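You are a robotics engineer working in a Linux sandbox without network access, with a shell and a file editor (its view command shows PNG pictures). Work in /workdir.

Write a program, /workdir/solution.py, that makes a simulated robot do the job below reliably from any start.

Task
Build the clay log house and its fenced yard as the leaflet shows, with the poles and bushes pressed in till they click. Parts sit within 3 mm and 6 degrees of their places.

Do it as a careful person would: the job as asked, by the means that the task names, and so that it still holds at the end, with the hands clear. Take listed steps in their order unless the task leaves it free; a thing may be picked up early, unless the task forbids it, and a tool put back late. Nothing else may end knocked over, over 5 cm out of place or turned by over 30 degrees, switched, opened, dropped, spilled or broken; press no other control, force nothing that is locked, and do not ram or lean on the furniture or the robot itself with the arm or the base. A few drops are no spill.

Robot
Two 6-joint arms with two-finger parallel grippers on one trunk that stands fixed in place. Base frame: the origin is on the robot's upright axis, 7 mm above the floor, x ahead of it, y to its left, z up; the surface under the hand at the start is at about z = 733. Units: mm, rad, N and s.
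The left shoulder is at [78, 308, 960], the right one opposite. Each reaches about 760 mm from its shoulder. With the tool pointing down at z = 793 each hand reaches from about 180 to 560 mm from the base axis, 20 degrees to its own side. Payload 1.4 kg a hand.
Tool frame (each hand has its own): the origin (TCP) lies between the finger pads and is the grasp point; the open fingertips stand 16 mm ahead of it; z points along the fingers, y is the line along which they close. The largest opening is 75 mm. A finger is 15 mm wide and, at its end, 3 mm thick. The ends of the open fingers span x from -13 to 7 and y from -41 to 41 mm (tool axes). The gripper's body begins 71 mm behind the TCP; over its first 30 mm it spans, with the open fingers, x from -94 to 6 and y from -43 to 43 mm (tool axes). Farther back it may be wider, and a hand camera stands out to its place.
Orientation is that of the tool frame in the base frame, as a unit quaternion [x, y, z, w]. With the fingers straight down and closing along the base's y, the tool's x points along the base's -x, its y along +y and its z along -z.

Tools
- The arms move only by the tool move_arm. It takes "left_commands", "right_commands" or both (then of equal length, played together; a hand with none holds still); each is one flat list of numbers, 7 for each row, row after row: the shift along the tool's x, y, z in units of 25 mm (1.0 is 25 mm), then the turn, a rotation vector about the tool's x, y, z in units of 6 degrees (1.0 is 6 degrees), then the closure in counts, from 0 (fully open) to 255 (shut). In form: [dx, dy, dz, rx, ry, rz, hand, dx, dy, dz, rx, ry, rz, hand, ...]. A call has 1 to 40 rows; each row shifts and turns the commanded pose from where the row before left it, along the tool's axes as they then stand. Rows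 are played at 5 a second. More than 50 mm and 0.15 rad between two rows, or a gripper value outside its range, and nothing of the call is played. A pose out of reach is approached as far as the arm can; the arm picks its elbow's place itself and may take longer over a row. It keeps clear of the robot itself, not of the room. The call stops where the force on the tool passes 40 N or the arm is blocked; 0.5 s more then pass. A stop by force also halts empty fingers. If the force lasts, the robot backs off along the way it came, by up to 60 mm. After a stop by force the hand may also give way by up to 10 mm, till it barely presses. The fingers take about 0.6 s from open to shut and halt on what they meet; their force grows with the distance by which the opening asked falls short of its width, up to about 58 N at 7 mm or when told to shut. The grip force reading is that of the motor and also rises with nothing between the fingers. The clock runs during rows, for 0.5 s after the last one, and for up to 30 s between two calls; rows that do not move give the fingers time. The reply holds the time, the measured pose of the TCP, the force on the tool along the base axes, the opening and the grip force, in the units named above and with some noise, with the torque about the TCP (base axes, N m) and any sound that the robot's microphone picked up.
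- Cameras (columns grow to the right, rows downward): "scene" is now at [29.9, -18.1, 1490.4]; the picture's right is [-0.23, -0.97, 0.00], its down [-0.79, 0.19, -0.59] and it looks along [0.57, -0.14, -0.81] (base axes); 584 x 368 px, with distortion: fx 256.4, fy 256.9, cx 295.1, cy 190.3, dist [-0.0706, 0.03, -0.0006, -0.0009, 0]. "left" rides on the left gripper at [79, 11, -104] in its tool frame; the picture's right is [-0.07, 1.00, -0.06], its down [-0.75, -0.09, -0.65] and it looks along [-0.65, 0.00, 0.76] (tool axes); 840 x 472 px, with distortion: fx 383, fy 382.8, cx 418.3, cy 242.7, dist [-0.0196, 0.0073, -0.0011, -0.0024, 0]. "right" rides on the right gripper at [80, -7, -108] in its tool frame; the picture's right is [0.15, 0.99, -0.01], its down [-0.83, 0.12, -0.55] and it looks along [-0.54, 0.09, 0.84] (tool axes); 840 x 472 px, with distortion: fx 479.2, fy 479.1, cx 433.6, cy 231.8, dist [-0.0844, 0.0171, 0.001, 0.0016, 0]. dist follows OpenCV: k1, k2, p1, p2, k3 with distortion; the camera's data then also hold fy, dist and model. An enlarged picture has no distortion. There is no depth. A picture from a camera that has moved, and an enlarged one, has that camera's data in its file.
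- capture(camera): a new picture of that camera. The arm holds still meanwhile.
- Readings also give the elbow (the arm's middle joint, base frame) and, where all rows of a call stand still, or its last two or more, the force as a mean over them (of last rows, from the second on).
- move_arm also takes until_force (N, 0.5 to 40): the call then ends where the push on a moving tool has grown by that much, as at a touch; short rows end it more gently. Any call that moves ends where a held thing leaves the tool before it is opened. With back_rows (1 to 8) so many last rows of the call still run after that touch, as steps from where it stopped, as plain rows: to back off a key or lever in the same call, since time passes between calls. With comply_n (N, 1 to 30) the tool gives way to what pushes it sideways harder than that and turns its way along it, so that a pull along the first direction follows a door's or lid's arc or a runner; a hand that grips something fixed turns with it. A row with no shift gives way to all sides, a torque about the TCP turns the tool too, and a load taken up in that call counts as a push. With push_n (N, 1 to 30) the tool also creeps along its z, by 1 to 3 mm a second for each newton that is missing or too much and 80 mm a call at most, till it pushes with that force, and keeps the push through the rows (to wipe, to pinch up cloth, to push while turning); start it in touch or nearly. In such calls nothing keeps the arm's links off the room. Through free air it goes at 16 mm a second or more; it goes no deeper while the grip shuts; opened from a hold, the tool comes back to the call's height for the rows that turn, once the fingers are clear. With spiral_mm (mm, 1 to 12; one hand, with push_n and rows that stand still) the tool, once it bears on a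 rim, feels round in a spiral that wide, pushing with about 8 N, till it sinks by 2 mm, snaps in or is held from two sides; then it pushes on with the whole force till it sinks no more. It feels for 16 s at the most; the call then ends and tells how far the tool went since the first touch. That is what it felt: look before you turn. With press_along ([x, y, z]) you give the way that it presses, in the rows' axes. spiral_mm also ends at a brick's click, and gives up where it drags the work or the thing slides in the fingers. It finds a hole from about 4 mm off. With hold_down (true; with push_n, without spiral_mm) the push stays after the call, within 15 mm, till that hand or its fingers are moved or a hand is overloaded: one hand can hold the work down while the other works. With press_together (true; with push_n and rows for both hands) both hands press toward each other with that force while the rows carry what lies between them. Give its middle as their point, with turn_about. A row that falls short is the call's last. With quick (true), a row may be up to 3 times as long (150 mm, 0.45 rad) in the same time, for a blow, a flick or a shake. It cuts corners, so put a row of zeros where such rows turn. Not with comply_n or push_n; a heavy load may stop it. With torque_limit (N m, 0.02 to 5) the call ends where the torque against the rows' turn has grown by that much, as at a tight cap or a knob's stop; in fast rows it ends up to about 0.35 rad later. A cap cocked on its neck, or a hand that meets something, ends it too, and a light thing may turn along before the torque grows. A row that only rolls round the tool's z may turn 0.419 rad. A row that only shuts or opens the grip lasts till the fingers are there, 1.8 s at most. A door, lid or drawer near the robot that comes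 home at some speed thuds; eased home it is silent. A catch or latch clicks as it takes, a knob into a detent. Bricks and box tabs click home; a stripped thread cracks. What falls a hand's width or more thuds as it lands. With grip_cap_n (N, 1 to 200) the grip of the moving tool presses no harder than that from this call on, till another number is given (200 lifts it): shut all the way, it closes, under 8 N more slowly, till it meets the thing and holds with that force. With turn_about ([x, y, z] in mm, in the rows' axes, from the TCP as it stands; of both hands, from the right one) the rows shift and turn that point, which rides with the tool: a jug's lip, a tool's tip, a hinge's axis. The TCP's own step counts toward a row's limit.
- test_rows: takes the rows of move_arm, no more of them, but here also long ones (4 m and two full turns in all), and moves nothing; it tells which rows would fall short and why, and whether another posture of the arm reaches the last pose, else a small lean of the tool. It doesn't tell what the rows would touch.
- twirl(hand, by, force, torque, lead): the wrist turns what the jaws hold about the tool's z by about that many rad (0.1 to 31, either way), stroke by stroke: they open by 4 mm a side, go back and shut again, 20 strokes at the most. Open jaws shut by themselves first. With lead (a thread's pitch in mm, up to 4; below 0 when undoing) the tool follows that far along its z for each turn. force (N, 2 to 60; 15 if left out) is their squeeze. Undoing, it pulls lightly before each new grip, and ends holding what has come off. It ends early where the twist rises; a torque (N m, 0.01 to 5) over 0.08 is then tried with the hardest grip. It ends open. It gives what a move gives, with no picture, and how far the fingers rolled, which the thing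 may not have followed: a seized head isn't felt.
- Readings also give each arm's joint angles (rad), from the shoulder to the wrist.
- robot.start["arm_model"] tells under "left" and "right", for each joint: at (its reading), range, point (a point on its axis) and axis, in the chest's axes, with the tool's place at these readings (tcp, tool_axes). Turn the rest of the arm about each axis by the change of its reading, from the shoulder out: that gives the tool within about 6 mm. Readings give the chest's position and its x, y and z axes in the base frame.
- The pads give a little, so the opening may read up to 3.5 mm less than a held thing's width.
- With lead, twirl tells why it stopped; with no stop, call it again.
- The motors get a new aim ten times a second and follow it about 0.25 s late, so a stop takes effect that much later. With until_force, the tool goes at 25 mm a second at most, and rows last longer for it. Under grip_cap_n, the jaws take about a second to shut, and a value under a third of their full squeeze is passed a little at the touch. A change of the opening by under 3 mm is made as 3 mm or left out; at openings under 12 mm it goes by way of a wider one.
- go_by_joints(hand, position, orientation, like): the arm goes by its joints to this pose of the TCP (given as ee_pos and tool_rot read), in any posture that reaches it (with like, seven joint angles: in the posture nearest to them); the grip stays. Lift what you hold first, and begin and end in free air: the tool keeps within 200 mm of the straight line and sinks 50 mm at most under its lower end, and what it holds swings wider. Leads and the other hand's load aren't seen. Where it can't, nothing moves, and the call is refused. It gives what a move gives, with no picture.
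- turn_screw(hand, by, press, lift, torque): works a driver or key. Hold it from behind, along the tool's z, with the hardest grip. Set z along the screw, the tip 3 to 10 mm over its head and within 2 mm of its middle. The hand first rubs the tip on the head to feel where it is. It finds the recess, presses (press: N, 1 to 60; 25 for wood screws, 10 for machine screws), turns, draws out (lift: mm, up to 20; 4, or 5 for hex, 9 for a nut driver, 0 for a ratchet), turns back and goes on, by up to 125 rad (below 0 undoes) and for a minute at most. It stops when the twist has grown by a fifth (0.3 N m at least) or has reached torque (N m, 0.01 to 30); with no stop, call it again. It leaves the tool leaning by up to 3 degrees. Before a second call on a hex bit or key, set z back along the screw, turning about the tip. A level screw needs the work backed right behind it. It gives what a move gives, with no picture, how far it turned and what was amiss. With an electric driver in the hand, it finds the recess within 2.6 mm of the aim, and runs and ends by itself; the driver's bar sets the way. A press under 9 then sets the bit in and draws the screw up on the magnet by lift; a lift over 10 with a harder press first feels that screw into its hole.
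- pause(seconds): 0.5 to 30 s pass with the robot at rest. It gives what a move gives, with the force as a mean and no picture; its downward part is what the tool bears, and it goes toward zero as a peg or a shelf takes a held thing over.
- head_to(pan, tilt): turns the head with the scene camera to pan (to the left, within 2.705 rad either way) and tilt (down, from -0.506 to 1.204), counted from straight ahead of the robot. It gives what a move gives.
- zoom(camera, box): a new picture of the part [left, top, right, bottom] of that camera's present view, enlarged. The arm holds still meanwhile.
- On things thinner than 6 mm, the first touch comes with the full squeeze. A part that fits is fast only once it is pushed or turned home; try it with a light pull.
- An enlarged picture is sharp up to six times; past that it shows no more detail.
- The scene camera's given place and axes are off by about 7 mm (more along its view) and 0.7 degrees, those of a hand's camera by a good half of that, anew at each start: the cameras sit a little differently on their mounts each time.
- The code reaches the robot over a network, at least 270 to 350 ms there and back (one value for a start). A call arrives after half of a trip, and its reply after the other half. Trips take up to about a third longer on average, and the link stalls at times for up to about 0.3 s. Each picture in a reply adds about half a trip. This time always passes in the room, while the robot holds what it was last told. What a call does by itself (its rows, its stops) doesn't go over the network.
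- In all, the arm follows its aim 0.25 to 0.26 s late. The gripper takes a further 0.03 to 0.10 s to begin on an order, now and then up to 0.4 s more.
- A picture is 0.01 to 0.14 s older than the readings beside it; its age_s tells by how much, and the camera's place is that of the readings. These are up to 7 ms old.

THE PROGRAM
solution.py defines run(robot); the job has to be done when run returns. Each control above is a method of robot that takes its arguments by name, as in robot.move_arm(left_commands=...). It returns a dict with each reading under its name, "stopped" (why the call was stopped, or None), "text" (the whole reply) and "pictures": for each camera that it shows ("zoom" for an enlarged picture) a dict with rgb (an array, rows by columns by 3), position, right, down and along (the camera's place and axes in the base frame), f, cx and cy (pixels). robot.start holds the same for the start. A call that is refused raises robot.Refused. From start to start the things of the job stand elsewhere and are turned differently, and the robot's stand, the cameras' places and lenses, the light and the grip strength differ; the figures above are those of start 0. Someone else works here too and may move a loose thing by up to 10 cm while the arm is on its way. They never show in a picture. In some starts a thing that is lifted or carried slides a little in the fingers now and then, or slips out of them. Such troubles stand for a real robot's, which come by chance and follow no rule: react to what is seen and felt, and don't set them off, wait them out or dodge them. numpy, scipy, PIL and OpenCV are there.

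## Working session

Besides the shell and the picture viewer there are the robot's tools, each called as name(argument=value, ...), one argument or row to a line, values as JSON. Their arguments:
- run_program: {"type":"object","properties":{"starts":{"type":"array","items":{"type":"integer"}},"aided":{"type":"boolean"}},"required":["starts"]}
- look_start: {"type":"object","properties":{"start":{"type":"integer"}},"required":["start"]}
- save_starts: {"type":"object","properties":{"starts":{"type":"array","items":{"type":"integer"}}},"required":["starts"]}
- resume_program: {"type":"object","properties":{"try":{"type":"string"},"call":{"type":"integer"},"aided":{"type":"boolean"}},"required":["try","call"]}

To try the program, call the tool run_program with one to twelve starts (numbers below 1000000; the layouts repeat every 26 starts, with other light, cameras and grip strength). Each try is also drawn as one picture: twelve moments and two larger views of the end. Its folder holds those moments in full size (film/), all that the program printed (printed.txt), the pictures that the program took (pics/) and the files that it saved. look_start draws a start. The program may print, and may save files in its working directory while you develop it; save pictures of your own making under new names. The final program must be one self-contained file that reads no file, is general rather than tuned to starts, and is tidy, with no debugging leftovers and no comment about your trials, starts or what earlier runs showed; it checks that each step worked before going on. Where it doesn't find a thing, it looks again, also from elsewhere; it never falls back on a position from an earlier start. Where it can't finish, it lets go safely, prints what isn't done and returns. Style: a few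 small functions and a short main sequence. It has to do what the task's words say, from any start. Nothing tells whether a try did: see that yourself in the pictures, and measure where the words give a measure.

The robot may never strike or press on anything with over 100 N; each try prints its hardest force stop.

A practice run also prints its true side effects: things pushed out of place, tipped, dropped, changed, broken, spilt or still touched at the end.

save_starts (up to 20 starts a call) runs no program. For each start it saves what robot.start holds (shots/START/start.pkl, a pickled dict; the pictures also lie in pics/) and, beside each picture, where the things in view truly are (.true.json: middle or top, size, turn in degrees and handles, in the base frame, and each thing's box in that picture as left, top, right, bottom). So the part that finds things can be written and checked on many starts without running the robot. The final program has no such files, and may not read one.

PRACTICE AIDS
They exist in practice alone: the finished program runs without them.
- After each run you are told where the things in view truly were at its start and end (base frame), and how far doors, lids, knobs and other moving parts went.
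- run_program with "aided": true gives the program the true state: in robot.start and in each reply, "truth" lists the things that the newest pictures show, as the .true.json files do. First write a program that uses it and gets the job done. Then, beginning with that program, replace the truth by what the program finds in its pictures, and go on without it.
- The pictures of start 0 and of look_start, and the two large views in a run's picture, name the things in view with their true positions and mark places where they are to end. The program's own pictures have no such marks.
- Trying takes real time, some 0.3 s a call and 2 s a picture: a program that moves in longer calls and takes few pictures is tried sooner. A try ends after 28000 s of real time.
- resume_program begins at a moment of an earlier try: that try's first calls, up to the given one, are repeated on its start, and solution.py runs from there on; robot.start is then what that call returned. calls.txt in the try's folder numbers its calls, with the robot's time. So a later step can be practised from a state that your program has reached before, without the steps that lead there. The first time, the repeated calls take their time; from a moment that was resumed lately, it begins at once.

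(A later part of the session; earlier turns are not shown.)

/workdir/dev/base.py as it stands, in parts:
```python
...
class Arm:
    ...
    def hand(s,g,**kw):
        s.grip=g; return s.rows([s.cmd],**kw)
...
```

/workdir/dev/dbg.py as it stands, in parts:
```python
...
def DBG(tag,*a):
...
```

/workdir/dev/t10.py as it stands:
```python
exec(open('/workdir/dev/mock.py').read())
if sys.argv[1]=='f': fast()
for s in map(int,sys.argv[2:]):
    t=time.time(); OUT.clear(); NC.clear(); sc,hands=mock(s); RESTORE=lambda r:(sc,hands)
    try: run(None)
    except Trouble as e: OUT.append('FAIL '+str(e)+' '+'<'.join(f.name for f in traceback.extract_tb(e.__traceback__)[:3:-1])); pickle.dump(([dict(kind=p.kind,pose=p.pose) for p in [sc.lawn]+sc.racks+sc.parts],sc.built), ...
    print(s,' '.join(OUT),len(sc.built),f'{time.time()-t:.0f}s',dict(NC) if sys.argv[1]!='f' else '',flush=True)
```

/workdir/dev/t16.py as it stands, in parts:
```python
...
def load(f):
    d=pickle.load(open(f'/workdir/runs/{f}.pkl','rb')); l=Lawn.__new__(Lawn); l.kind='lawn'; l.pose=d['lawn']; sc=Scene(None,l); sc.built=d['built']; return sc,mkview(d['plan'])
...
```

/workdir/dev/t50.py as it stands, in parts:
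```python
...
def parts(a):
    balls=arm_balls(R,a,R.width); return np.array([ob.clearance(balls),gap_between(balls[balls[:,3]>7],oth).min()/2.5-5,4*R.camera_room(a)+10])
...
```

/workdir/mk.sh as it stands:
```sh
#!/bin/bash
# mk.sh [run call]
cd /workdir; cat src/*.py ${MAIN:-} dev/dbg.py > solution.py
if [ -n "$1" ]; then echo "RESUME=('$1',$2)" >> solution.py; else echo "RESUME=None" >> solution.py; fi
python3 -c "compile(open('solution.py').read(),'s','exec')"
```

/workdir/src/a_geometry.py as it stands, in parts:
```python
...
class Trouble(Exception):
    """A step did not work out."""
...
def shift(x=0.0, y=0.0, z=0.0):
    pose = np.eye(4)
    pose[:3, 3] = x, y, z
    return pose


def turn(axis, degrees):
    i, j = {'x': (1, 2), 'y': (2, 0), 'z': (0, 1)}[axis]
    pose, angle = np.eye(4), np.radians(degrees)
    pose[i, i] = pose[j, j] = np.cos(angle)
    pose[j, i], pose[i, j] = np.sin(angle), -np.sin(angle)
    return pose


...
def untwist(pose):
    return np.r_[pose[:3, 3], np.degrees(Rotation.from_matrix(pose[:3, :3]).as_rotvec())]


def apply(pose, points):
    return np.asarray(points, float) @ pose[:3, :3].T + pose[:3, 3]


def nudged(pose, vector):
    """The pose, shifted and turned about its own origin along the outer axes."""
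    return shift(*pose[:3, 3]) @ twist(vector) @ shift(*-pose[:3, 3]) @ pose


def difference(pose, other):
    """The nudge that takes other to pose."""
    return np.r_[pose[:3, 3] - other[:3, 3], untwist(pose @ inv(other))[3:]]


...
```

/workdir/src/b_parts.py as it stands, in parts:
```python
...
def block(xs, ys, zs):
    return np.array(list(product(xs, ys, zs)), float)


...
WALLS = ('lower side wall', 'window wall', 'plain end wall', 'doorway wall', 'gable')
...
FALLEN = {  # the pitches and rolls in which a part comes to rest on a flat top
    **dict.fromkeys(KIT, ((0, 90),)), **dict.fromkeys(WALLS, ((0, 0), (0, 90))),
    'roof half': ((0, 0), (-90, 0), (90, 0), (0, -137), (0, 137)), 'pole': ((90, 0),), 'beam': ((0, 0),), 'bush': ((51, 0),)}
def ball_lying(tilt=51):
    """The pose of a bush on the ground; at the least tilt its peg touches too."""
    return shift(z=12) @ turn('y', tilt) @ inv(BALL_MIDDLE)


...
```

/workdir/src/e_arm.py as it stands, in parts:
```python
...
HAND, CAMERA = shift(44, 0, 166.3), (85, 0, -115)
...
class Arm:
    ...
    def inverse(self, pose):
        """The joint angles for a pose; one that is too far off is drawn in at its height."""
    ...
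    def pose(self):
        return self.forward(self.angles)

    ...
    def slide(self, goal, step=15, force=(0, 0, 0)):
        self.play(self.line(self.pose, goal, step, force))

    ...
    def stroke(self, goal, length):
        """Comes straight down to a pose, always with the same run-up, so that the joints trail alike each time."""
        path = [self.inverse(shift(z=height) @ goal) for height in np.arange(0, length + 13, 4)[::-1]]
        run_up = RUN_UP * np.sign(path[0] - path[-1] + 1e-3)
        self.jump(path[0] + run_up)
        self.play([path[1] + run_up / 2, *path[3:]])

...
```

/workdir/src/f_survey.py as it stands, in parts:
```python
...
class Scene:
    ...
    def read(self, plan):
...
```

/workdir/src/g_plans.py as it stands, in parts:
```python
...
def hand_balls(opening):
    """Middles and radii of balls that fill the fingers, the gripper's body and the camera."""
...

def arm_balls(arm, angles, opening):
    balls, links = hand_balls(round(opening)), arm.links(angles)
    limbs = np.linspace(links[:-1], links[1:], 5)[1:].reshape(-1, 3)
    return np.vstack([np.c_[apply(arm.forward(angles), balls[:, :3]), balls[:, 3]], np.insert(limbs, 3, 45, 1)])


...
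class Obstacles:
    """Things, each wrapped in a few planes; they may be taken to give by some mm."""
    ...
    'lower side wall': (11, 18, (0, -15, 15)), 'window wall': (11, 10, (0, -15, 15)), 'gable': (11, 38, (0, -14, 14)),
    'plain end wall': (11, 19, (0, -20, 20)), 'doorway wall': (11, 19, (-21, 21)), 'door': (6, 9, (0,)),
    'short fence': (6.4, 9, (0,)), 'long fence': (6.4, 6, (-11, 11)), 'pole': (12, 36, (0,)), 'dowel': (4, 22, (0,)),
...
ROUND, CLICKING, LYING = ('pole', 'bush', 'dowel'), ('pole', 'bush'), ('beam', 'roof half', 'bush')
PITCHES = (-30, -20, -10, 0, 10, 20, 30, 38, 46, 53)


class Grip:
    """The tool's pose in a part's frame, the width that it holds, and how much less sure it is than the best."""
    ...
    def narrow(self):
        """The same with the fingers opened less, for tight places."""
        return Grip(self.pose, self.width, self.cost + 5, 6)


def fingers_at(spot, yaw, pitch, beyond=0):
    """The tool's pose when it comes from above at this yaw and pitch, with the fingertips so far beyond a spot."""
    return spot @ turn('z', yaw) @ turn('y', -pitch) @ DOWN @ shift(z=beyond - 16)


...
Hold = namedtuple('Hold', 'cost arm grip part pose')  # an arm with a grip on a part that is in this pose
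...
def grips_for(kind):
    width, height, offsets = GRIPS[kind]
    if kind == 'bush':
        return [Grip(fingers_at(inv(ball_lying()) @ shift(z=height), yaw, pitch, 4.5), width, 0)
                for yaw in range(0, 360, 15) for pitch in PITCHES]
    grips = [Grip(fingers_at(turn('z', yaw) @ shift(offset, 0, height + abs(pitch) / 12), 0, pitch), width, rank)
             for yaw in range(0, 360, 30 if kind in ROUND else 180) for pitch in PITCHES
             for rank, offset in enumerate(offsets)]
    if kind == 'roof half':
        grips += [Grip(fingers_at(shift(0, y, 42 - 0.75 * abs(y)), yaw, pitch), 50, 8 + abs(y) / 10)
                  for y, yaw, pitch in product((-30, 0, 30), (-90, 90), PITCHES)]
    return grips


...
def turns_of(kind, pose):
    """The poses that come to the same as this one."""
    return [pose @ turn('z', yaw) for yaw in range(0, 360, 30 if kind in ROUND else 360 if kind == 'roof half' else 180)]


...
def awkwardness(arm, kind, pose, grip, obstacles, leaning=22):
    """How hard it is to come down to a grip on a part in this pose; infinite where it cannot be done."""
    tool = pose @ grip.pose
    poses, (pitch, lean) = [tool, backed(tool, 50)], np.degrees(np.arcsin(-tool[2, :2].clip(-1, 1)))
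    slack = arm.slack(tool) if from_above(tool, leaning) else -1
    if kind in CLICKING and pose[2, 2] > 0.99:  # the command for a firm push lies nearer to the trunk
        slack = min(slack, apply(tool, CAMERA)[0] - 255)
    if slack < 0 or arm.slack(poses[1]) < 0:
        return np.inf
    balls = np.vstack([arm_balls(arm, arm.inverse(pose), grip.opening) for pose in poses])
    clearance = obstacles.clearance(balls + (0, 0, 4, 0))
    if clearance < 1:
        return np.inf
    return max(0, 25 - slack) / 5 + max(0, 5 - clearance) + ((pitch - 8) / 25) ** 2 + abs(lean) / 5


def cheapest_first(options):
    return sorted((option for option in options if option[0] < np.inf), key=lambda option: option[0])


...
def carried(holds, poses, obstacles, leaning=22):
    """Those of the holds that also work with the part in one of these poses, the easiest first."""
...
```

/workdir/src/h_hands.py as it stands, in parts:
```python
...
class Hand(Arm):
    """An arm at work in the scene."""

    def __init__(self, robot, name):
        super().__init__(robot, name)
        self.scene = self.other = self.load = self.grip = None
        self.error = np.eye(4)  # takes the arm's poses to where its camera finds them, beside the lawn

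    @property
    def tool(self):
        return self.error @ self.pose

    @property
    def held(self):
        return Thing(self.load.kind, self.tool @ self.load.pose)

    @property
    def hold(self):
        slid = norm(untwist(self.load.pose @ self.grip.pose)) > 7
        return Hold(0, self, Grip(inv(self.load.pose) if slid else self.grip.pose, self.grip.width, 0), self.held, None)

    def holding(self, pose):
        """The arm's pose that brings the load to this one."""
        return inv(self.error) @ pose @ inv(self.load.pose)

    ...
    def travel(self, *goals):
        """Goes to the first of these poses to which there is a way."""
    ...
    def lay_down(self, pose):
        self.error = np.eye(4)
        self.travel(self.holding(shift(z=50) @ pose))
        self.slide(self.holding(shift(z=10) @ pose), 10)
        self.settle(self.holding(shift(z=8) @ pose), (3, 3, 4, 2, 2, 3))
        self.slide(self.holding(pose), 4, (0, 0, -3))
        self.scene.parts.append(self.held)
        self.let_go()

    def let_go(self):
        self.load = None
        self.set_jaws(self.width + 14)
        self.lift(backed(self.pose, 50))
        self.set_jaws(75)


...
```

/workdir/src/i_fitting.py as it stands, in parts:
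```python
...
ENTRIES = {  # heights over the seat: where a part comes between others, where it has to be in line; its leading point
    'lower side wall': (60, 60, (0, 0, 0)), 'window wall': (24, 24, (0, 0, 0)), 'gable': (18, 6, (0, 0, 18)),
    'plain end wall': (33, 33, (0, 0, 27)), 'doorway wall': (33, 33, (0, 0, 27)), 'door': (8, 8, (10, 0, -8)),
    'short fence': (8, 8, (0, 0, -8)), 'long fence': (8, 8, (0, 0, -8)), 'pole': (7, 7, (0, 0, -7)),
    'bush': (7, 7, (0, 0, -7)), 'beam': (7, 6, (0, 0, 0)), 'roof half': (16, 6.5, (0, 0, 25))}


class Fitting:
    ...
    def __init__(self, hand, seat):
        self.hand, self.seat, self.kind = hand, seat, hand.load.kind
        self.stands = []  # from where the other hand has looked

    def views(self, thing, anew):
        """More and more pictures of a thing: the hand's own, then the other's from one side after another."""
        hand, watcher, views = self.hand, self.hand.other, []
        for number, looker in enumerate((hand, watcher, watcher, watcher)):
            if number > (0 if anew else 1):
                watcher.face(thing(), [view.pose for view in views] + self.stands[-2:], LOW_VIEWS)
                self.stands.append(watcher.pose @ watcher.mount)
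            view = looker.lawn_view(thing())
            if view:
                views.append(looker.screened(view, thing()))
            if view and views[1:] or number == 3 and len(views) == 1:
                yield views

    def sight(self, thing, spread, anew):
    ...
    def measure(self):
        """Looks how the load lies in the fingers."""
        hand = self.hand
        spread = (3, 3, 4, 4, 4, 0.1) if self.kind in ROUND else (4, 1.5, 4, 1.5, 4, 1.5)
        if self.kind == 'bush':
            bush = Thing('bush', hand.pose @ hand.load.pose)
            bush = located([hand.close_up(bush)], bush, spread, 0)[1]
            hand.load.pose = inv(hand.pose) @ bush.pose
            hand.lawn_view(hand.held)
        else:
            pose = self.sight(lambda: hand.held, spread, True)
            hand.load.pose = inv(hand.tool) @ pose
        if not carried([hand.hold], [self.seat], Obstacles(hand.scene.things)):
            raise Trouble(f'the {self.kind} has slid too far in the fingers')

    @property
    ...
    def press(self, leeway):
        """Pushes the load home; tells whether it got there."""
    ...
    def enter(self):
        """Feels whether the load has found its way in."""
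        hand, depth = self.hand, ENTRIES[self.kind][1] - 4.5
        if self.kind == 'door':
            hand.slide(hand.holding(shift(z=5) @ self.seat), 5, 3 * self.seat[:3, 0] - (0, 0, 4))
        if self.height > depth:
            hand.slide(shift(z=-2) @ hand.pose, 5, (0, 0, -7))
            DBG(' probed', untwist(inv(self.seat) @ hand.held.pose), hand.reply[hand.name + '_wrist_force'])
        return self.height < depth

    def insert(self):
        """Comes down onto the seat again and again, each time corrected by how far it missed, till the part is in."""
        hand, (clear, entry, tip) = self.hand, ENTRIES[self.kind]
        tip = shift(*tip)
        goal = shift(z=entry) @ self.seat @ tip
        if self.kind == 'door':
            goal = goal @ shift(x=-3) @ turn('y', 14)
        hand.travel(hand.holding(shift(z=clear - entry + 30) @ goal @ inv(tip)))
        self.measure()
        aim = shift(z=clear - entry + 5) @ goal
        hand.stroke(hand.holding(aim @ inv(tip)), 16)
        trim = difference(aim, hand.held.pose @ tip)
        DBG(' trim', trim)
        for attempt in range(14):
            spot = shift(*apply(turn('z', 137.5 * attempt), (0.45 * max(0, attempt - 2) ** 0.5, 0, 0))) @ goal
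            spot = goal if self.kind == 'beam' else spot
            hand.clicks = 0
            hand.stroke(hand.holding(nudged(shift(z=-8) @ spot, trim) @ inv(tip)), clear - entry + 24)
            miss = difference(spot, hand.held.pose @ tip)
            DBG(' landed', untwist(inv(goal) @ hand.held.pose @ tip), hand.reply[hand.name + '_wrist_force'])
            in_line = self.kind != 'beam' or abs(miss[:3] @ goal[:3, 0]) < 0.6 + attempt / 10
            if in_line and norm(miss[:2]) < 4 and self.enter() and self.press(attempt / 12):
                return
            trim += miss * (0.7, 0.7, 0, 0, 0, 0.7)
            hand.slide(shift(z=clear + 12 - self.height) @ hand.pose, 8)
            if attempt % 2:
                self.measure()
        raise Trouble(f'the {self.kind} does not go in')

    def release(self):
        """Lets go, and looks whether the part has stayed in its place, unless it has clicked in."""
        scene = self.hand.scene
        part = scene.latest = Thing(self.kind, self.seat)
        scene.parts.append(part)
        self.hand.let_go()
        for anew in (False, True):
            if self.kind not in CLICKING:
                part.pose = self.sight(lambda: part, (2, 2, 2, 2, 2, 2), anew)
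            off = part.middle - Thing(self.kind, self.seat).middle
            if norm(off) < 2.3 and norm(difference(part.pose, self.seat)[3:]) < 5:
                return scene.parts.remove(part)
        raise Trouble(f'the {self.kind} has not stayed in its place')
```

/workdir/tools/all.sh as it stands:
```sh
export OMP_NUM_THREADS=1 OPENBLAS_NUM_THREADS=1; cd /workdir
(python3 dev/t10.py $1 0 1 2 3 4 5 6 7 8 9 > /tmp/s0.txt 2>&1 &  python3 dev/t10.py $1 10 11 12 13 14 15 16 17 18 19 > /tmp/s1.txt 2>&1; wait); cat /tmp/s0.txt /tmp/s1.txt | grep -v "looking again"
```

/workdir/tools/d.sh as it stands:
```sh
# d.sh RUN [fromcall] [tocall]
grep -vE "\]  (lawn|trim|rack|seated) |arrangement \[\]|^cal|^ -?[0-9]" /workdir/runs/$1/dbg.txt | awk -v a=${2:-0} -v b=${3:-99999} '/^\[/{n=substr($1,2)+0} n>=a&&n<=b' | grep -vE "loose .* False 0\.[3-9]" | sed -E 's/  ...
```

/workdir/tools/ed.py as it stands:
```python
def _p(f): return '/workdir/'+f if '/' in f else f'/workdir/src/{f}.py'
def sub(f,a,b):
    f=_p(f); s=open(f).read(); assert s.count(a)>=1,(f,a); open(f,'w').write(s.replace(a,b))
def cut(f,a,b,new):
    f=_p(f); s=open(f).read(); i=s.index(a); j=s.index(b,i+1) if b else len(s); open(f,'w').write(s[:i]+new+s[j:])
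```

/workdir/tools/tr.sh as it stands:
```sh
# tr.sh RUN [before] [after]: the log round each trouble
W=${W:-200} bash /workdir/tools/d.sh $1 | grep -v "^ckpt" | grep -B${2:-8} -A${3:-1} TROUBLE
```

```bash
cd /workdir && W=150 bash tools/d.sh 038_start19 345 415; echo; W=170 bash tools/tr.sh 038_start26 4 22 | cut -c1-170; echo;  W=170 bash tools/tr.sh 038_start30 7 22
```

```text
[347] located #22 short fence 0.64 [0.4 0.3 0.6 -0 -0.3 0.2] 0.64 0.64 0.63 0.63 true[181.9 23.7 -6 ] yaw -2 tilt 0/0
ckpt 347
[347] ===== short fence
[354] located #23 short fence 0.59 [-1 -3.1 -2.2 1.6 0.3 1 ] 0.47 0.59 0.59 0.60 true[1.7 3.4 1.7] yaw 0 tilt 0/2
[358] gripped [-0.3 -0.3 0.6 -0 0.1 -0.1] 5.9
[359] fetched short fence right 0.33
[365] located #24 short fence 0.66 [0.1 0.3 -0.6 -0.3 0.2 0.7] 0.66 0.66 0.66 0.66 true[-0.3 -0.6 0.4] yaw 1 tilt 1/1
[369] landed [2.2 -0.6 -0.8 -0.1 -0.3 0.3] [0.2, 0.1, 6.0]
[370] probed [2.4 -0 6.7 0 -0.1 0.4] [0.4, 0.9, 7.8]
[373] landed [0.9 0.7 -1 -0.2 -0.1 0.1] [-0.2, 1.3, 6.2]
[374] probed [1.8 1.1 6.9 -0.3 -0.1 0.3] [0.8, 2.0, 10.1]
[379] located #25 short fence 0.65 [-0.4 -0.1 0.1 0.2 1.4 -0.6] 0.65 0.66 0.65 0.65 true[0 -0.6 -0.1] yaw 0 tilt 1/2
[381] landed [-0.1 -0.2 -1.3 -0.2 0.2 -0.1] [-0.9, -0.1, 5.5]
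[382] probed [-0.2 0.4 6.4 -0.2 0.2 -0.2] [0.5, 0.6, 8.4]
[385] landed [-0.1 0.2 -1.1 0.1 0 0.3] [-0.7, 0.4, 5.5]
[386] probed [0.9 1 6.8 0.1 0.2 0.5] [1.7, 1.1, 8.0]
[392] located #26 short fence 0.62 [-0.1 0.1 -0 -0.1 -0 0.4] 0.62 0.62 0.62 0.62 true[0.2 -0.5 0.9] yaw 0 tilt 1/1
[394] landed [0 0.1 -1.5 -0.2 0 -0.2] [-2.8, -1.0, 5.8]
[395] probed [0.5 0.9 6.3 -0.1 0.1 -0.1] [-2.1, -1.8, 9.1]
[398] landed [0.4 -1 -1.4 -0.2 -0.2 -0.1] [-0.2, -0.2, 4.7]
[399] probed [0.2 -1.9 6.6 -0.3 -0 -0.1] [1.5, 0.4, 6.8]
[402] located #27 short fence 0.61 [-0.4 0.2 -0 0.2 1.3 0.2] 0.61 0.61 0.60 0.61 true[0.6 -0.7 -0.1] yaw -0 tilt 1/2
[404] landed [0.5 -0.7 -1.1 -0.4 -0.2 -0.2] [-0.1, -0.7, 7.7]
[405] probed [-0.2 -0.8 6.8 -0.3 0 -0.2] [-0.5, 0.8, 11.6]
[408] landed [-1.8 0.4 -8.5 -0.2 -0.2 0.3] [-0.1, 1.4, 3.6]
[409] pushed 5 [0.2 1.7 -0.5 0.3 0.1 0.2] [-0.9, -1.6, 3.5] []
[415] located #28 short fence 0.62 [-0.3 -0.1 0.6 -0.2 0.6 0.1] 0.63 0.62 0.63 0.63 true[-0.7 -0.3 -0.1] yaw -0 tilt 0/1
ckpt 415
[415] ===== long fence

[408] located #28 long fence 0.59 [2.1 1.5 -3 -0.9 -0.6 0.3] 0.43 0.59 0.60 0.60 true[-1.5 -2.6 2.4] yaw -0 tilt 0/1
[413] located #29 long fence 0.6 [3.4 2.4 -2.1 -1.7 -0.4 -0.1] 0.48 0.61 0.61 0.61 true[-2.4 -4 1.4] yaw -0 tilt 0/1
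[416] gripped [-0.4 0.4 -0.3 0.1 0 0.1] 5.8
[417] fetched long fence left 1.15
[418] TROUBLE Trouble('stopped (left hand): the held thing left the tool; the commanded pose is now the measured one') heed < jump < travel < insert < _dropping < place_p
[430] sought #30 long fence 0.55 [490.9 261.4 756.4 47.3 -95.5 -96.9] true[-0.7 1.6 -4.6] yaw -0 tilt 90/89
[445] loose roof half False 0.28 [283.5 252.1 779.3]
[445] surveyed; missing [] wall [474 -9.5]
[450] located #31 long fence 0.61 [0.5 1.2 -2.6 -1 -0.3 -0.2] 0.41 0.62 0.62 0.63 true[-0.6 -2.6 2.1] yaw -0 tilt 0/1
[456] gripped [-0.7 0.4 -1.9 -0 0 0.1] 7.2
[457] fetched long fence left 3.07
[463] located #32 long fence 0.55 [-0.5 -0.2 0.3 -0.7 0.7 0.5] 0.55 0.55 0.55 0.55 true[-0.7 0.1 0.5] yaw -0 tilt 2/1
[467] landed [-0.2 -0.1 -0.9 0.1 0.3 -0.1] [0.6, 0.2, 5.0]
[468] probed [-0.1 -0 6.9 -0 0.2 -0.1] [0.6, 0.0, 9.0]
[471] landed [0.3 -1.2 -7.7 -0.1 0.2 0.2] [0.8, -0.2, 1.4]
[472] pushed 5 [0.7 -0.5 0.1 -0.1 -0.2 0.2] [-5.7, 3.5, 6.1] []
[478] located #33 long fence 0.54 [0.3 -0.1 1.2 -0.7 -0.5 -0.1] 0.54 0.54 0.54 0.54 true[-1.1 0 -0.6] yaw -1 tilt 0/1
[478] ===== long fence
[485] located #34 long fence 0.54 [0.1 1.6 1.2 -1 0.7 -0.4] 0.54 0.54 0.55 0.54 true[-0.7 -0.1 -5.9] yaw -1 tilt 90/89
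[489] gripped [-0.9 -0.5 -1.3 -0.2 0.3 -0.1] 38.6
[490] ===== pass left [340 0 970 34.2 9.2 29.1]
[497] located #35 long fence 0.63 [-3.2 -0.3 2.3 2 1.5 1.7] 0.61 0.62 0.63 0.64 true[2.9 -1.2 -4.3] yaw -1 tilt 38/39
[500] gripped [-0.7 0.1 0.3 -0.2 0.1 -0.1] 5.8
[506] fetched long fence right 0.01
[511] located #36 long fence 0.63 [3.4 0.1 -4.9 -0 -1.4 0.2] 0.31 0.27 0.65 0.65 true[-0.2 -0.2 0.4] yaw -1 tilt 1/1
[515] landed [0.4 -0.2 -7.6 -0.2 -0.2 -0.2] [-1.2, -1.5, 3.6]
[516] pushed 5 [0.8 -0.5 0.3 -0.2 -0.3 -0.1] [0.7, 2.3, 6.8] []

[752] probed [-1.1 1.5 8.8 -0.3 0.3 0.1] [-0.5, 0.5, 0.6]
[753] pushed 5 [-0.9 0.8 -1.4 -0 0.2 -0 ] [-1.0, 0.4, 6.9] []
[759] located #57 window wall 0.72 [-0.1 0.7 0 0 0.5 0.1] 0.72 0.73 0.70 0.70 true[-1.1 -0.3 0.5] yaw -0 tilt 0/1
[759] ===== gable
[764] located #58 gable 0.67 [0.5 8.8 -1 0.3 -0 0.3] 0.15 0.70 0.70 0.70 true[-0.3 -4.7 2 ] yaw 0 tilt 0/0
[769] located #59 gable 0.65 [-3.9 -3.4 6 0.4 1.3 -0.4] 0.27 0.31 0.71 0.72 true[3 -1.1 -3.9] yaw 1 tilt 0/1
[774] gripped [-0.4 -0.2 0.4 -0.3 0.2 -0.2] 10.1
[775] TROUBLE Trouble('stopped in row 6 (right hand): the held thing left the tool; the commanded pose is now the measured one') heed < play < slide < lift < take < fetch
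[785] sought #60 gable 0.51 [327.3 -118.8 739.6 -3 -1.8 87.6] true[-1.6 -4.8 2.1] yaw -1 tilt 0/3
[800] surveyed; missing [] wall [702 3.2]
[804] located #61 gable 0.73 [-0.6 5.8 -2.1 0.1 -0.1 0.8] 0.08 0.75 0.74 0.75 true[0.2 -8.2 3 ] yaw -1 tilt 0/1
[807] gripped [-1.9 -0.3 -1.3 -0 0.4 -0.1] 9.9
[808] fetched gable right 0.15
[813] located #62 gable 0.75 [-2.7 -0.2 -2 -0.2 0.7 -0.3] 0.76 0.76 0.76 0.76 true[0.5 -0 1.5] yaw -0 tilt 2/2
[817] landed [0.2 -0.8 -6.4 -0 0 -0.2] [-0.8, -0.2, 0.7]
[818] pushed 5 [0.1 -0.2 -1.2 -0.1 -0.1 -0.1] [2.1, 3.4, 4.8] []
[824] located #63 gable 0.74 [0.2 0.1 -0.5 0.1 0 0.1] 0.74 0.74 0.74 0.74 true[0.4 0 1.3] yaw -0 tilt 0/0
[824] ===== gable
[830] located #64 gable 0.75 [-1 1.7 -0.5 2.3 -0.3 -1 ] 0.75 0.75 0.75 0.75 true[-0.3 -5.2 2.9] yaw 0 tilt 0/1
[833] gripped [-0.7 -0 0.5 -0.4 0.3 -0.1] 9.9
[834] fetched gable right 0.18
[844] located #65 gable 0.77 [1.7 -0.1 -0 -0.2 -0.5 -0.1] 0.77 0.77 0.77 0.77 true[-0.4 0.3 1.6] yaw 0 tilt 1/1
[848] landed [1 -0.2 -6.3 -0.2 -0.3 -0 ] [0.0, -0.7, 3.8]
[849] pushed 5 [0.2 0 -0.3 -0 -0.1 -0.1] [1.0, 1.5, 5.1] []
[855] located #66 gable 0.67 [-0.1 -0 0.1 -0.6 -0.3 -0.1] 0.66 0.31 0.68 0.68 true[0.2 -0.5 0.7] yaw 0 tilt 0/1
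[855] ===== beam
[862] located #67 beam 0.63 [0.5 2.1 -3.1 0.1 -1.8 -0.5] 0.63 0.64 0.63 0.64 true[-1 -2.2 2.4] yaw 1 tilt 22/2
[865] gripped [-0.9 -0.5 -0.3 -0.2 0.3 0.1] 8.6
[866] fetched beam left 2.58
[871] located #68 beam 0.72 [-1 -0.2 -0.3 -0 -0.1 -0.1] 0.72 0.72 0.72 0.72 true[1 -0.1 0.7] yaw 1 tilt 23/1
```

```bash
cd /workdir && cat > /tmp/e.py <<'E'
exec(open('/workdir/tools/ed.py').read())
sub('b_parts',"**dict.fromkeys(WALLS, ((0, 0), (0, 90))),","**dict.fromkeys(('door', *WALLS), ((0, 0), (0, 90))),")
sub('g_plans',"'door': (6, 9, (0,)),","'door': (6, 11, (0,)),")
sub('g_plans',"""PITCHES = (-30, -20, -10, 0, 10, 20, 30, 38, 46, 53)
""","""PITCHES = (-30, -20, -10, 0, 10, 20, 30, 38, 46, 53)
DOOR_PITCHES = (11, 16, 25, 30)  # at which the fingers fit between the dowels
""")
sub('g_plans',"""        return [Grip(fingers_at(inv(ball_lying()) @ shift(z=height), yaw, pitch, 4.5), width, 0)
""","""        return [Grip(fingers_at(inv(ball_lying()) @ shift(z=height), yaw, pitch, 3.8) @ shift(x=-1.8), width, 0)
""")
sub('g_plans',"""             for yaw in range(0, 360, 30 if kind in ROUND else 180) for pitch in PITCHES
             for rank, offset in enumerate(offsets)]""","""             for yaw in range(0, 360, 30 if kind in ROUND else 180)
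             for pitch in (DOOR_PITCHES if kind == 'door' else PITCHES) for rank, offset in enumerate(offsets)]""")
sub('g_plans',"""        return Grip(self.pose, self.width, self.cost + 5, 6)
""","""        return Grip(self.pose, self.width, self.cost + 5, 6)

    @cached_property
    def headroom(self):
        \"\"\"How far the fingertips stay above the part's foot.\"\"\"
        return apply(self.pose, block((-6, 7), (-self.width / 2 - 3, self.width / 2 + 3), [16]))[:, 2].min()
""")
cut('g_plans',"    if kind in CLICKING and pose[2, 2] > 0.99:","def cheapest_first",'''    cramped = 0
    if kind in CLICKING and pose[2, 2] > 0.99:  # the command for a firm push lies nearer to the trunk
        slack, cramped = min(slack, apply(tool, CAMERA)[0] - 255), max(0, 5 - grip.headroom)
    if slack < 0 or cramped > 2 or arm.slack(poses[1]) < 0:
        return np.inf
    there, before = (arm.inverse(pose) for pose in poses)
    balls = np.vstack([arm_balls(arm, there, grip.width, grip.opening), arm_balls(arm, before, grip.opening)])
    clearance = obstacles.clearance(balls + (0, 0, 4, 0))
    if clearance < 1:
        return np.inf
    return max(0, 25 - slack) / 5 + max(0, 5 - clearance) + cramped + ((pitch - 8) / 25) ** 2 + abs(lean) / 5


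''')
sub('g_plans',"""def arm_balls(arm, angles, opening):
    balls, links = hand_balls(round(opening)), arm.links(angles)
""","""def arm_balls(arm, angles, *openings):
    balls, links = np.vstack([hand_balls(round(opening)) for opening in openings]), arm.links(angles)
""")
sub('h_hands',"""        self.scene.parts.append(self.held)
        self.let_go()
""","""        self.scene.latest = self.held
        self.scene.parts.append(self.scene.latest)
        self.let_go()
""")
sub('h_hands',"""    @property
    def hold(self):
        slid = norm(untwist(self.load.pose @ self.grip.pose)) > 7
        return Hold(0, self, Grip(inv(self.load.pose) if slid else self.grip.pose, self.grip.width, 0), self.held, None)
""","""    @property
    def true_grip(self):
        return Grip(inv(self.load.pose), self.grip.width, 0)

    @property
    def hold(self):
        slid = norm(untwist(self.load.pose @ self.grip.pose)) > 7
        return Hold(0, self, self.true_grip if slid else Grip(self.grip.pose, self.grip.width, 0), self.held, None)
""")
sub('i_fitting',"""'roof half': (16, 6.5, (0, 0, 25))}
""","""'roof half': (16, 6.5, (0, 0, 25))}
DOOR_CANT = shift(x=-3) @ turn('y', 14)  # the door goes into its slot with one corner first
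""")
sub('i_fitting',"""        self.stands = []  # from where the other hand has looked
""","""        self.stands = []  # from where the other hand has looked
        self.tip = shift(*ENTRIES[self.kind][2])
        if self.kind == 'door':
            self.tip = min(turns_of('door', np.eye(4)) @ self.tip, key=self.lopsidedness)

    def lopsidedness(self, corner):
        \"\"\"How far the fingers are from the middle between the dowels when the door is canted about this corner.\"\"\"
        tool = self.hand.holding(self.seat @ corner @ DOOR_CANT @ inv(corner))
        return abs(np.degrees(np.arcsin(-tool[2, 0])) - np.mean(DOOR_PITCHES))

    def bad_grip(self, words):
        \"\"\"Notes that the part is not held as planned, so that it is taken anew.\"\"\"
        self.hand.grip = self.hand.true_grip
        return Trouble(f'the {self.kind} {words}')
""")
sub('i_fitting',"""        if not carried([hand.hold], [self.seat], Obstacles(hand.scene.things)):
            raise Trouble(f'the {self.kind} has slid too far in the fingers')
""","""        grounding = self.kind in CLICKING and hand.true_grip.headroom < 1
        if grounding or not carried([hand.hold], [self.seat], Obstacles(hand.scene.things)):
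            raise self.bad_grip('has slid too far in the fingers')
""")
sub('i_fitting',"5, 3 * self.seat[:3, 0] - (0, 0, 4))","5, 3 * (self.seat @ self.tip)[:3, 0] - (0, 0, 4))")
cut('i_fitting',"    def insert(self):","    def release",'''    def insert(self):
        """Comes down onto the seat again and again, each time corrected by how far it missed, till the part is in."""
        hand, tip, (clear, entry, _) = self.hand, self.tip, ENTRIES[self.kind]
        goal = shift(z=entry) @ self.seat @ tip @ (DOOR_CANT if self.kind == 'door' else np.eye(4))
        hand.travel(hand.holding(shift(z=clear - entry + 30) @ goal @ inv(tip)))
        self.measure()
        aim = shift(z=clear - entry + 5) @ goal
        hand.stroke(hand.holding(aim @ inv(tip)), 16)
        trim, balks = difference(aim, hand.held.pose @ tip), 0
        DBG(' trim', trim)
        for attempt in range(14):
            spot = shift(*apply(turn('z', 137.5 * attempt), (0.5 * max(0, attempt - 2) ** 0.5, 0, 0))) @ goal
            spot = goal if self.kind == 'beam' else spot
            trim[:2], hand.clicks = trim[:2].clip(-10, 10), 0
            hand.stroke(hand.holding(nudged(shift(z=-8) @ spot, trim) @ inv(tip)), clear - entry + 24)
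            miss = difference(spot, hand.held.pose @ tip)
            DBG(' landed', untwist(inv(goal) @ hand.held.pose @ tip), hand.reply[hand.name + '_wrist_force'])
            in_line = self.kind != 'beam' or abs(miss[:3] @ goal[:3, 0]) < 0.6 + attempt / 10
            entered = in_line and norm(miss[:2]) < 4 and self.enter()
            if entered and self.press(attempt / 12):
                return
            balks += bool(entered and self.kind in CLICKING or norm(miss[:2]) > 8)
            trim += miss * (0.7, 0.7, 0, 0, 0, 0.7)
            hand.slide(shift(z=max(5, clear + 12 - self.height)) @ hand.pose, 8)
            if balks == 4:
                break
            if attempt % 2:
                self.measure()
        raise self.bad_grip('does not go in')

''')
E
python3 /tmp/e.py; bash tools/all.sh f | cut -c1-330
```

```text
0 lay:doorw[315,390] yard/lon[-50,60] lawn/dow[-131,102] lay:roof[300,240] lay:roof[480,195] push:yard[63,-3] push:lawn[-18,-78] push:yard[-4,-66] 20 9s 
1 lawn/dow[-167,-58] lay:roof[405,-525] lay:bush[516,-60] yard/sho[-80,0] lay:bush[255,-306] lay:bush[405,-216] push:yard[89,8] 20 15s 
2 lay:roof[330,-495] lay:beam[285,-300] yard/sho[0,-40] lay:bush[412,-349] lawn/dow[-195,-37] wall/low[-110,0] lay:roof[525,-75] push:wall[119,7] push:lawn[9,72] push:yard[13,46] 20 12s 
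3 lay:roof[465,-495] lay:bush[246,180] lay:bush[306,225] yard/lon[-180,-110] lawn/dow[-171,-149] push:yard[69,-2] lawn/pol[37,32] lawn/pol[37,32] push:yard[1,56] push:lawn[109,4] lawn/lon[-8,49] push:yard[2,69] push:yard[115,-4] 20 11s 
4 lay:beam[270,255] lay:bush[336,-420] lay:bush[411,-420] wall/gab[-120,-80] lawn/dow[-107,-83] lawn/dow[-59,-46] lay:roof[435,225] lay:bush[397,-424] lay:roof[495,495] lawn/sho[39,30] push:lawn[91,-9] lawn/sho[15,47] push:wall[1,67] push:wall[128,-2] 20 16s 
5 lawn/dow[-154,40] lay:lower[270,420] wall/pla[-60,20] lay:roof[390,-540] lay:bush[321,-405] lay:bush[330,-216] lay:roof[525,-270] push:wall[68,4] 20 19s 
6 lay:roof[450,-495] lay:roof[285,-390] lay:bush[292,-214] yard/sho[-50,-30] lawn/dow[-165,-90] wall/low[-60,-20] lay:bush[445,-307] lay:bush[300,-201] push:wall[71,5] push:yard[60,1] 20 28s 
7 wall/low[-110,20] lawn/dow[-149,68] lay:roof[540,-135] yard/lon[-20,0] lay:bush[349,-382] lay:bush[255,-171] push:wall[116,13] push:wall[3,-32] 20 15s 
8 lawn/dow[-85,-3] lawn/dow[-85,-3] lawn/dow[-47,-1] wall/low[-180,0] lay:roof[315,-510] lay:bush[315,-186] push:wall[148,-59] push:wall[29,71] 20 12s 
9 lawn/dow[-100,15] lawn/dow[-52,7] lay:lower[510,60] wall/pla[-130,0] lay:bush[270,-248] lay:bush[265,-232] push:wall[127,-40] push:wall[14,46] 20 18s 
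10 lay:roof[300,225] lawn/dow[-172,34] lay:roof[420,-540] lay:bush[246,-375] lay:bush[255,-308] wall/gab[-80,0] lay:bush[274,-397] push:wall[89,7] 20 14s 
11 lay:roof[480,-420] lay:bush[259,292] lay:bush[274,352] yard/sho[-120,-120] lay:roof[495,-450] yard/doo[20,-60] lawn/dow[-126,-243] lay:bush[246,285] lawn/sho[23,44] push:lawn[145,66] push:yard[-17,67] push:lawn[24,11] push:yard[-22,86] lawn/lon[-24,43] lawn/lon[-24,43] push:yard[147,38] 20 16s 
12 lawn/dow[-204,-76] wall/pla[-70,0] lay:roof[540,-195] push:wall[77,-13] 20 9s 
13 lawn/dow[-90,49] lawn/dow[-90,49] lawn/dow[-20,11] wall/doo[-140,60] push:wall[136,-83] 20 9s 
14 lawn/dow[-66,14] lawn/dow[-66,14] lawn/dow[-66,14] lay:beam[270,-330] lay:bush[411,-555] wall/low[-120,0] lay:roof[495,330] push:wall[129,-7] 20 11s 
15 lawn/dow[-68,-31] lawn/dow[-68,-31] lawn/dow[-18,-8] lay:bush[321,-270] yard/sho[-50,0] lay:bush[330,-186] push:yard[59,6] 20 13s 
16 lawn/dow[-67,-10] lawn/dow[-67,-10] lawn/dow[-22,-3] lay:bush[247,-169] lay:bush[246,-240] wall/gab[-100,0] lay:bush[280,-337] lay:roof[510,405] push:wall[108,11] 20 34s 
17 lawn/dow[-75,1] lawn/dow[-75,1] lay:bush[246,-165] wall/pla[-70,0] lay:roof[345,390] lay:bush[262,-244] push:wall[79,9] 20 12s 
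18 lawn/dow[-191,-56] lay:doorw[315,510] wall/low[-90,0] lay:bush[300,-263] lay:roof[525,-225] push:wall[99,3] 20 10s 
19 lawn/dow[-70,-20] lawn/dow[-70,-20] lay:roof[525,-510] lay:beam[345,-330] lay:bush[306,-225] yard/pol[-80,0] push:yard[87,16] 20 10s 
```

```bash
cd /workdir && bash tools/all.sh f | sed 's/ [0-9]*s *$//' > /tmp/before.txt; cat > /tmp/e.py <<'E'
exec(open('/workdir/tools/ed.py').read())
sub('g_plans',"DOOR_PITCHES = (11, 16, 25, 30)","DOOR_PITCHES = (10, 13, 16)")
cut('i_fitting',"        self.tip = shift(*ENTRIES","    def bad_grip","""        self.tip = turn('z', 180 * (hand.load.pose[0, 0] < 0)) @ shift(*ENTRIES[self.kind][2])

""")
sub('i_fitting',"# the door goes into its slot with one corner first","# the door's corner on the camera's side goes into the slot first")
E
python3 /tmp/e.py; bash tools/all.sh f | sed 's/ [0-9]*s *$//' > /tmp/after.txt; diff /tmp/before.txt /tmp/after.txt | cut -c1-250; cat dev/drops.off; cat dev/t21.py
```

```text
lower side wall:0.1 0.8
door:0.1 0.9
plain end wall:0 0.8
short fence:0.1 1
long fence:0.1 1
bush:0.1 1
pole:0.1 1
window wall:0 0.8
gable:0 0.8
beam:0 0.7
roof half:0 0.8
# mock: a part has fallen; can it be brought to its seat?
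exec(open('/workdir/dev/mock.py').read())
Fitting.insert=lambda s:s.hand.travel(s.hand.holding(shift(z=60)@s.seat)); Fitting.release=lambda s:s.hand.let_go()
ALL=list(chain(*STEPS))
for s in map(int,sys.argv[1:]):
    sc,hands=mock(s); _t,_e=Hand.travel,Hand.examine; i_,r_=Fitting.insert,Fitting.release; fast(); bring_near(sc,hands); Hand.travel,Hand.examine=_t,_e; Fitting.insert,Fitting.release=i_,r_
    rs=np.random.RandomState(s)
    for kind,place in ALL:
        part=[p for p in sc.parts if p.kind==kind][0]; a,b=part.middle,(sc.lawn.pose@place)[:3,3]; ob=Obstacles(sc.things,part)
        for _ in range(500):
            rests=attitudes(kind,FALLEN[kind],5); xy=(a+(b-a)*rs.uniform(0,1.2)+rs.normal(0,35,3)); part.pose=shift(*xy[:2],sc.support(xy))@rests[rs.randint(len(rests))]
            if ob.gaps(part.points+(0,0,2)).min()>1 and np.ptp(sc.support(part.points))==0: break
        part.known=1; OUT.clear(); t=time.time(); n=len(sc.built); keep=[p for p in sc.parts if p is not part]; p0=part.pose
        try: place_part(sc,hands,kind,place)
        except Trouble as e:
            OUT.append('FAIL '+str(e)+' '+'<'.join(f.name for f in traceback.extract_tb(e.__traceback__)[:0:-1]))
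            if part in sc.parts: OUT.append(f'takings {Counter(h.arm.name for h in takings(hands,sc.things,part,any_grips))}')
            sc.parts=keep; sc.built.append((kind,place))
            for h in hands: h.load=None; h.opening=h.width=75; h.rise()
        print(s,kind,xy[:2].round(),round(sc.support(xy)-sc.height),p0[2,:3].round(1),' '.join(OUT),f'{time.time()-t:.0f}s',flush=True)
```

```bash
cd /workdir && sed -i 's/^TRIES=5/TRIES=7/' dev/dbg.py && (python3 dev/t10.py n 17 | cut -c1-300) && ./mk.sh
```

```text
17 lawn/dow[-75,1] lawn/dow[-75,1] lay:bush[246,-165] wall/pla[-70,0] lay:roof[345,390] lay:bush[262,-244] push:wall[79,9] 20 21s {'jump': 220, 'look': 122, 'play': 304, 'rows': 1047}
```

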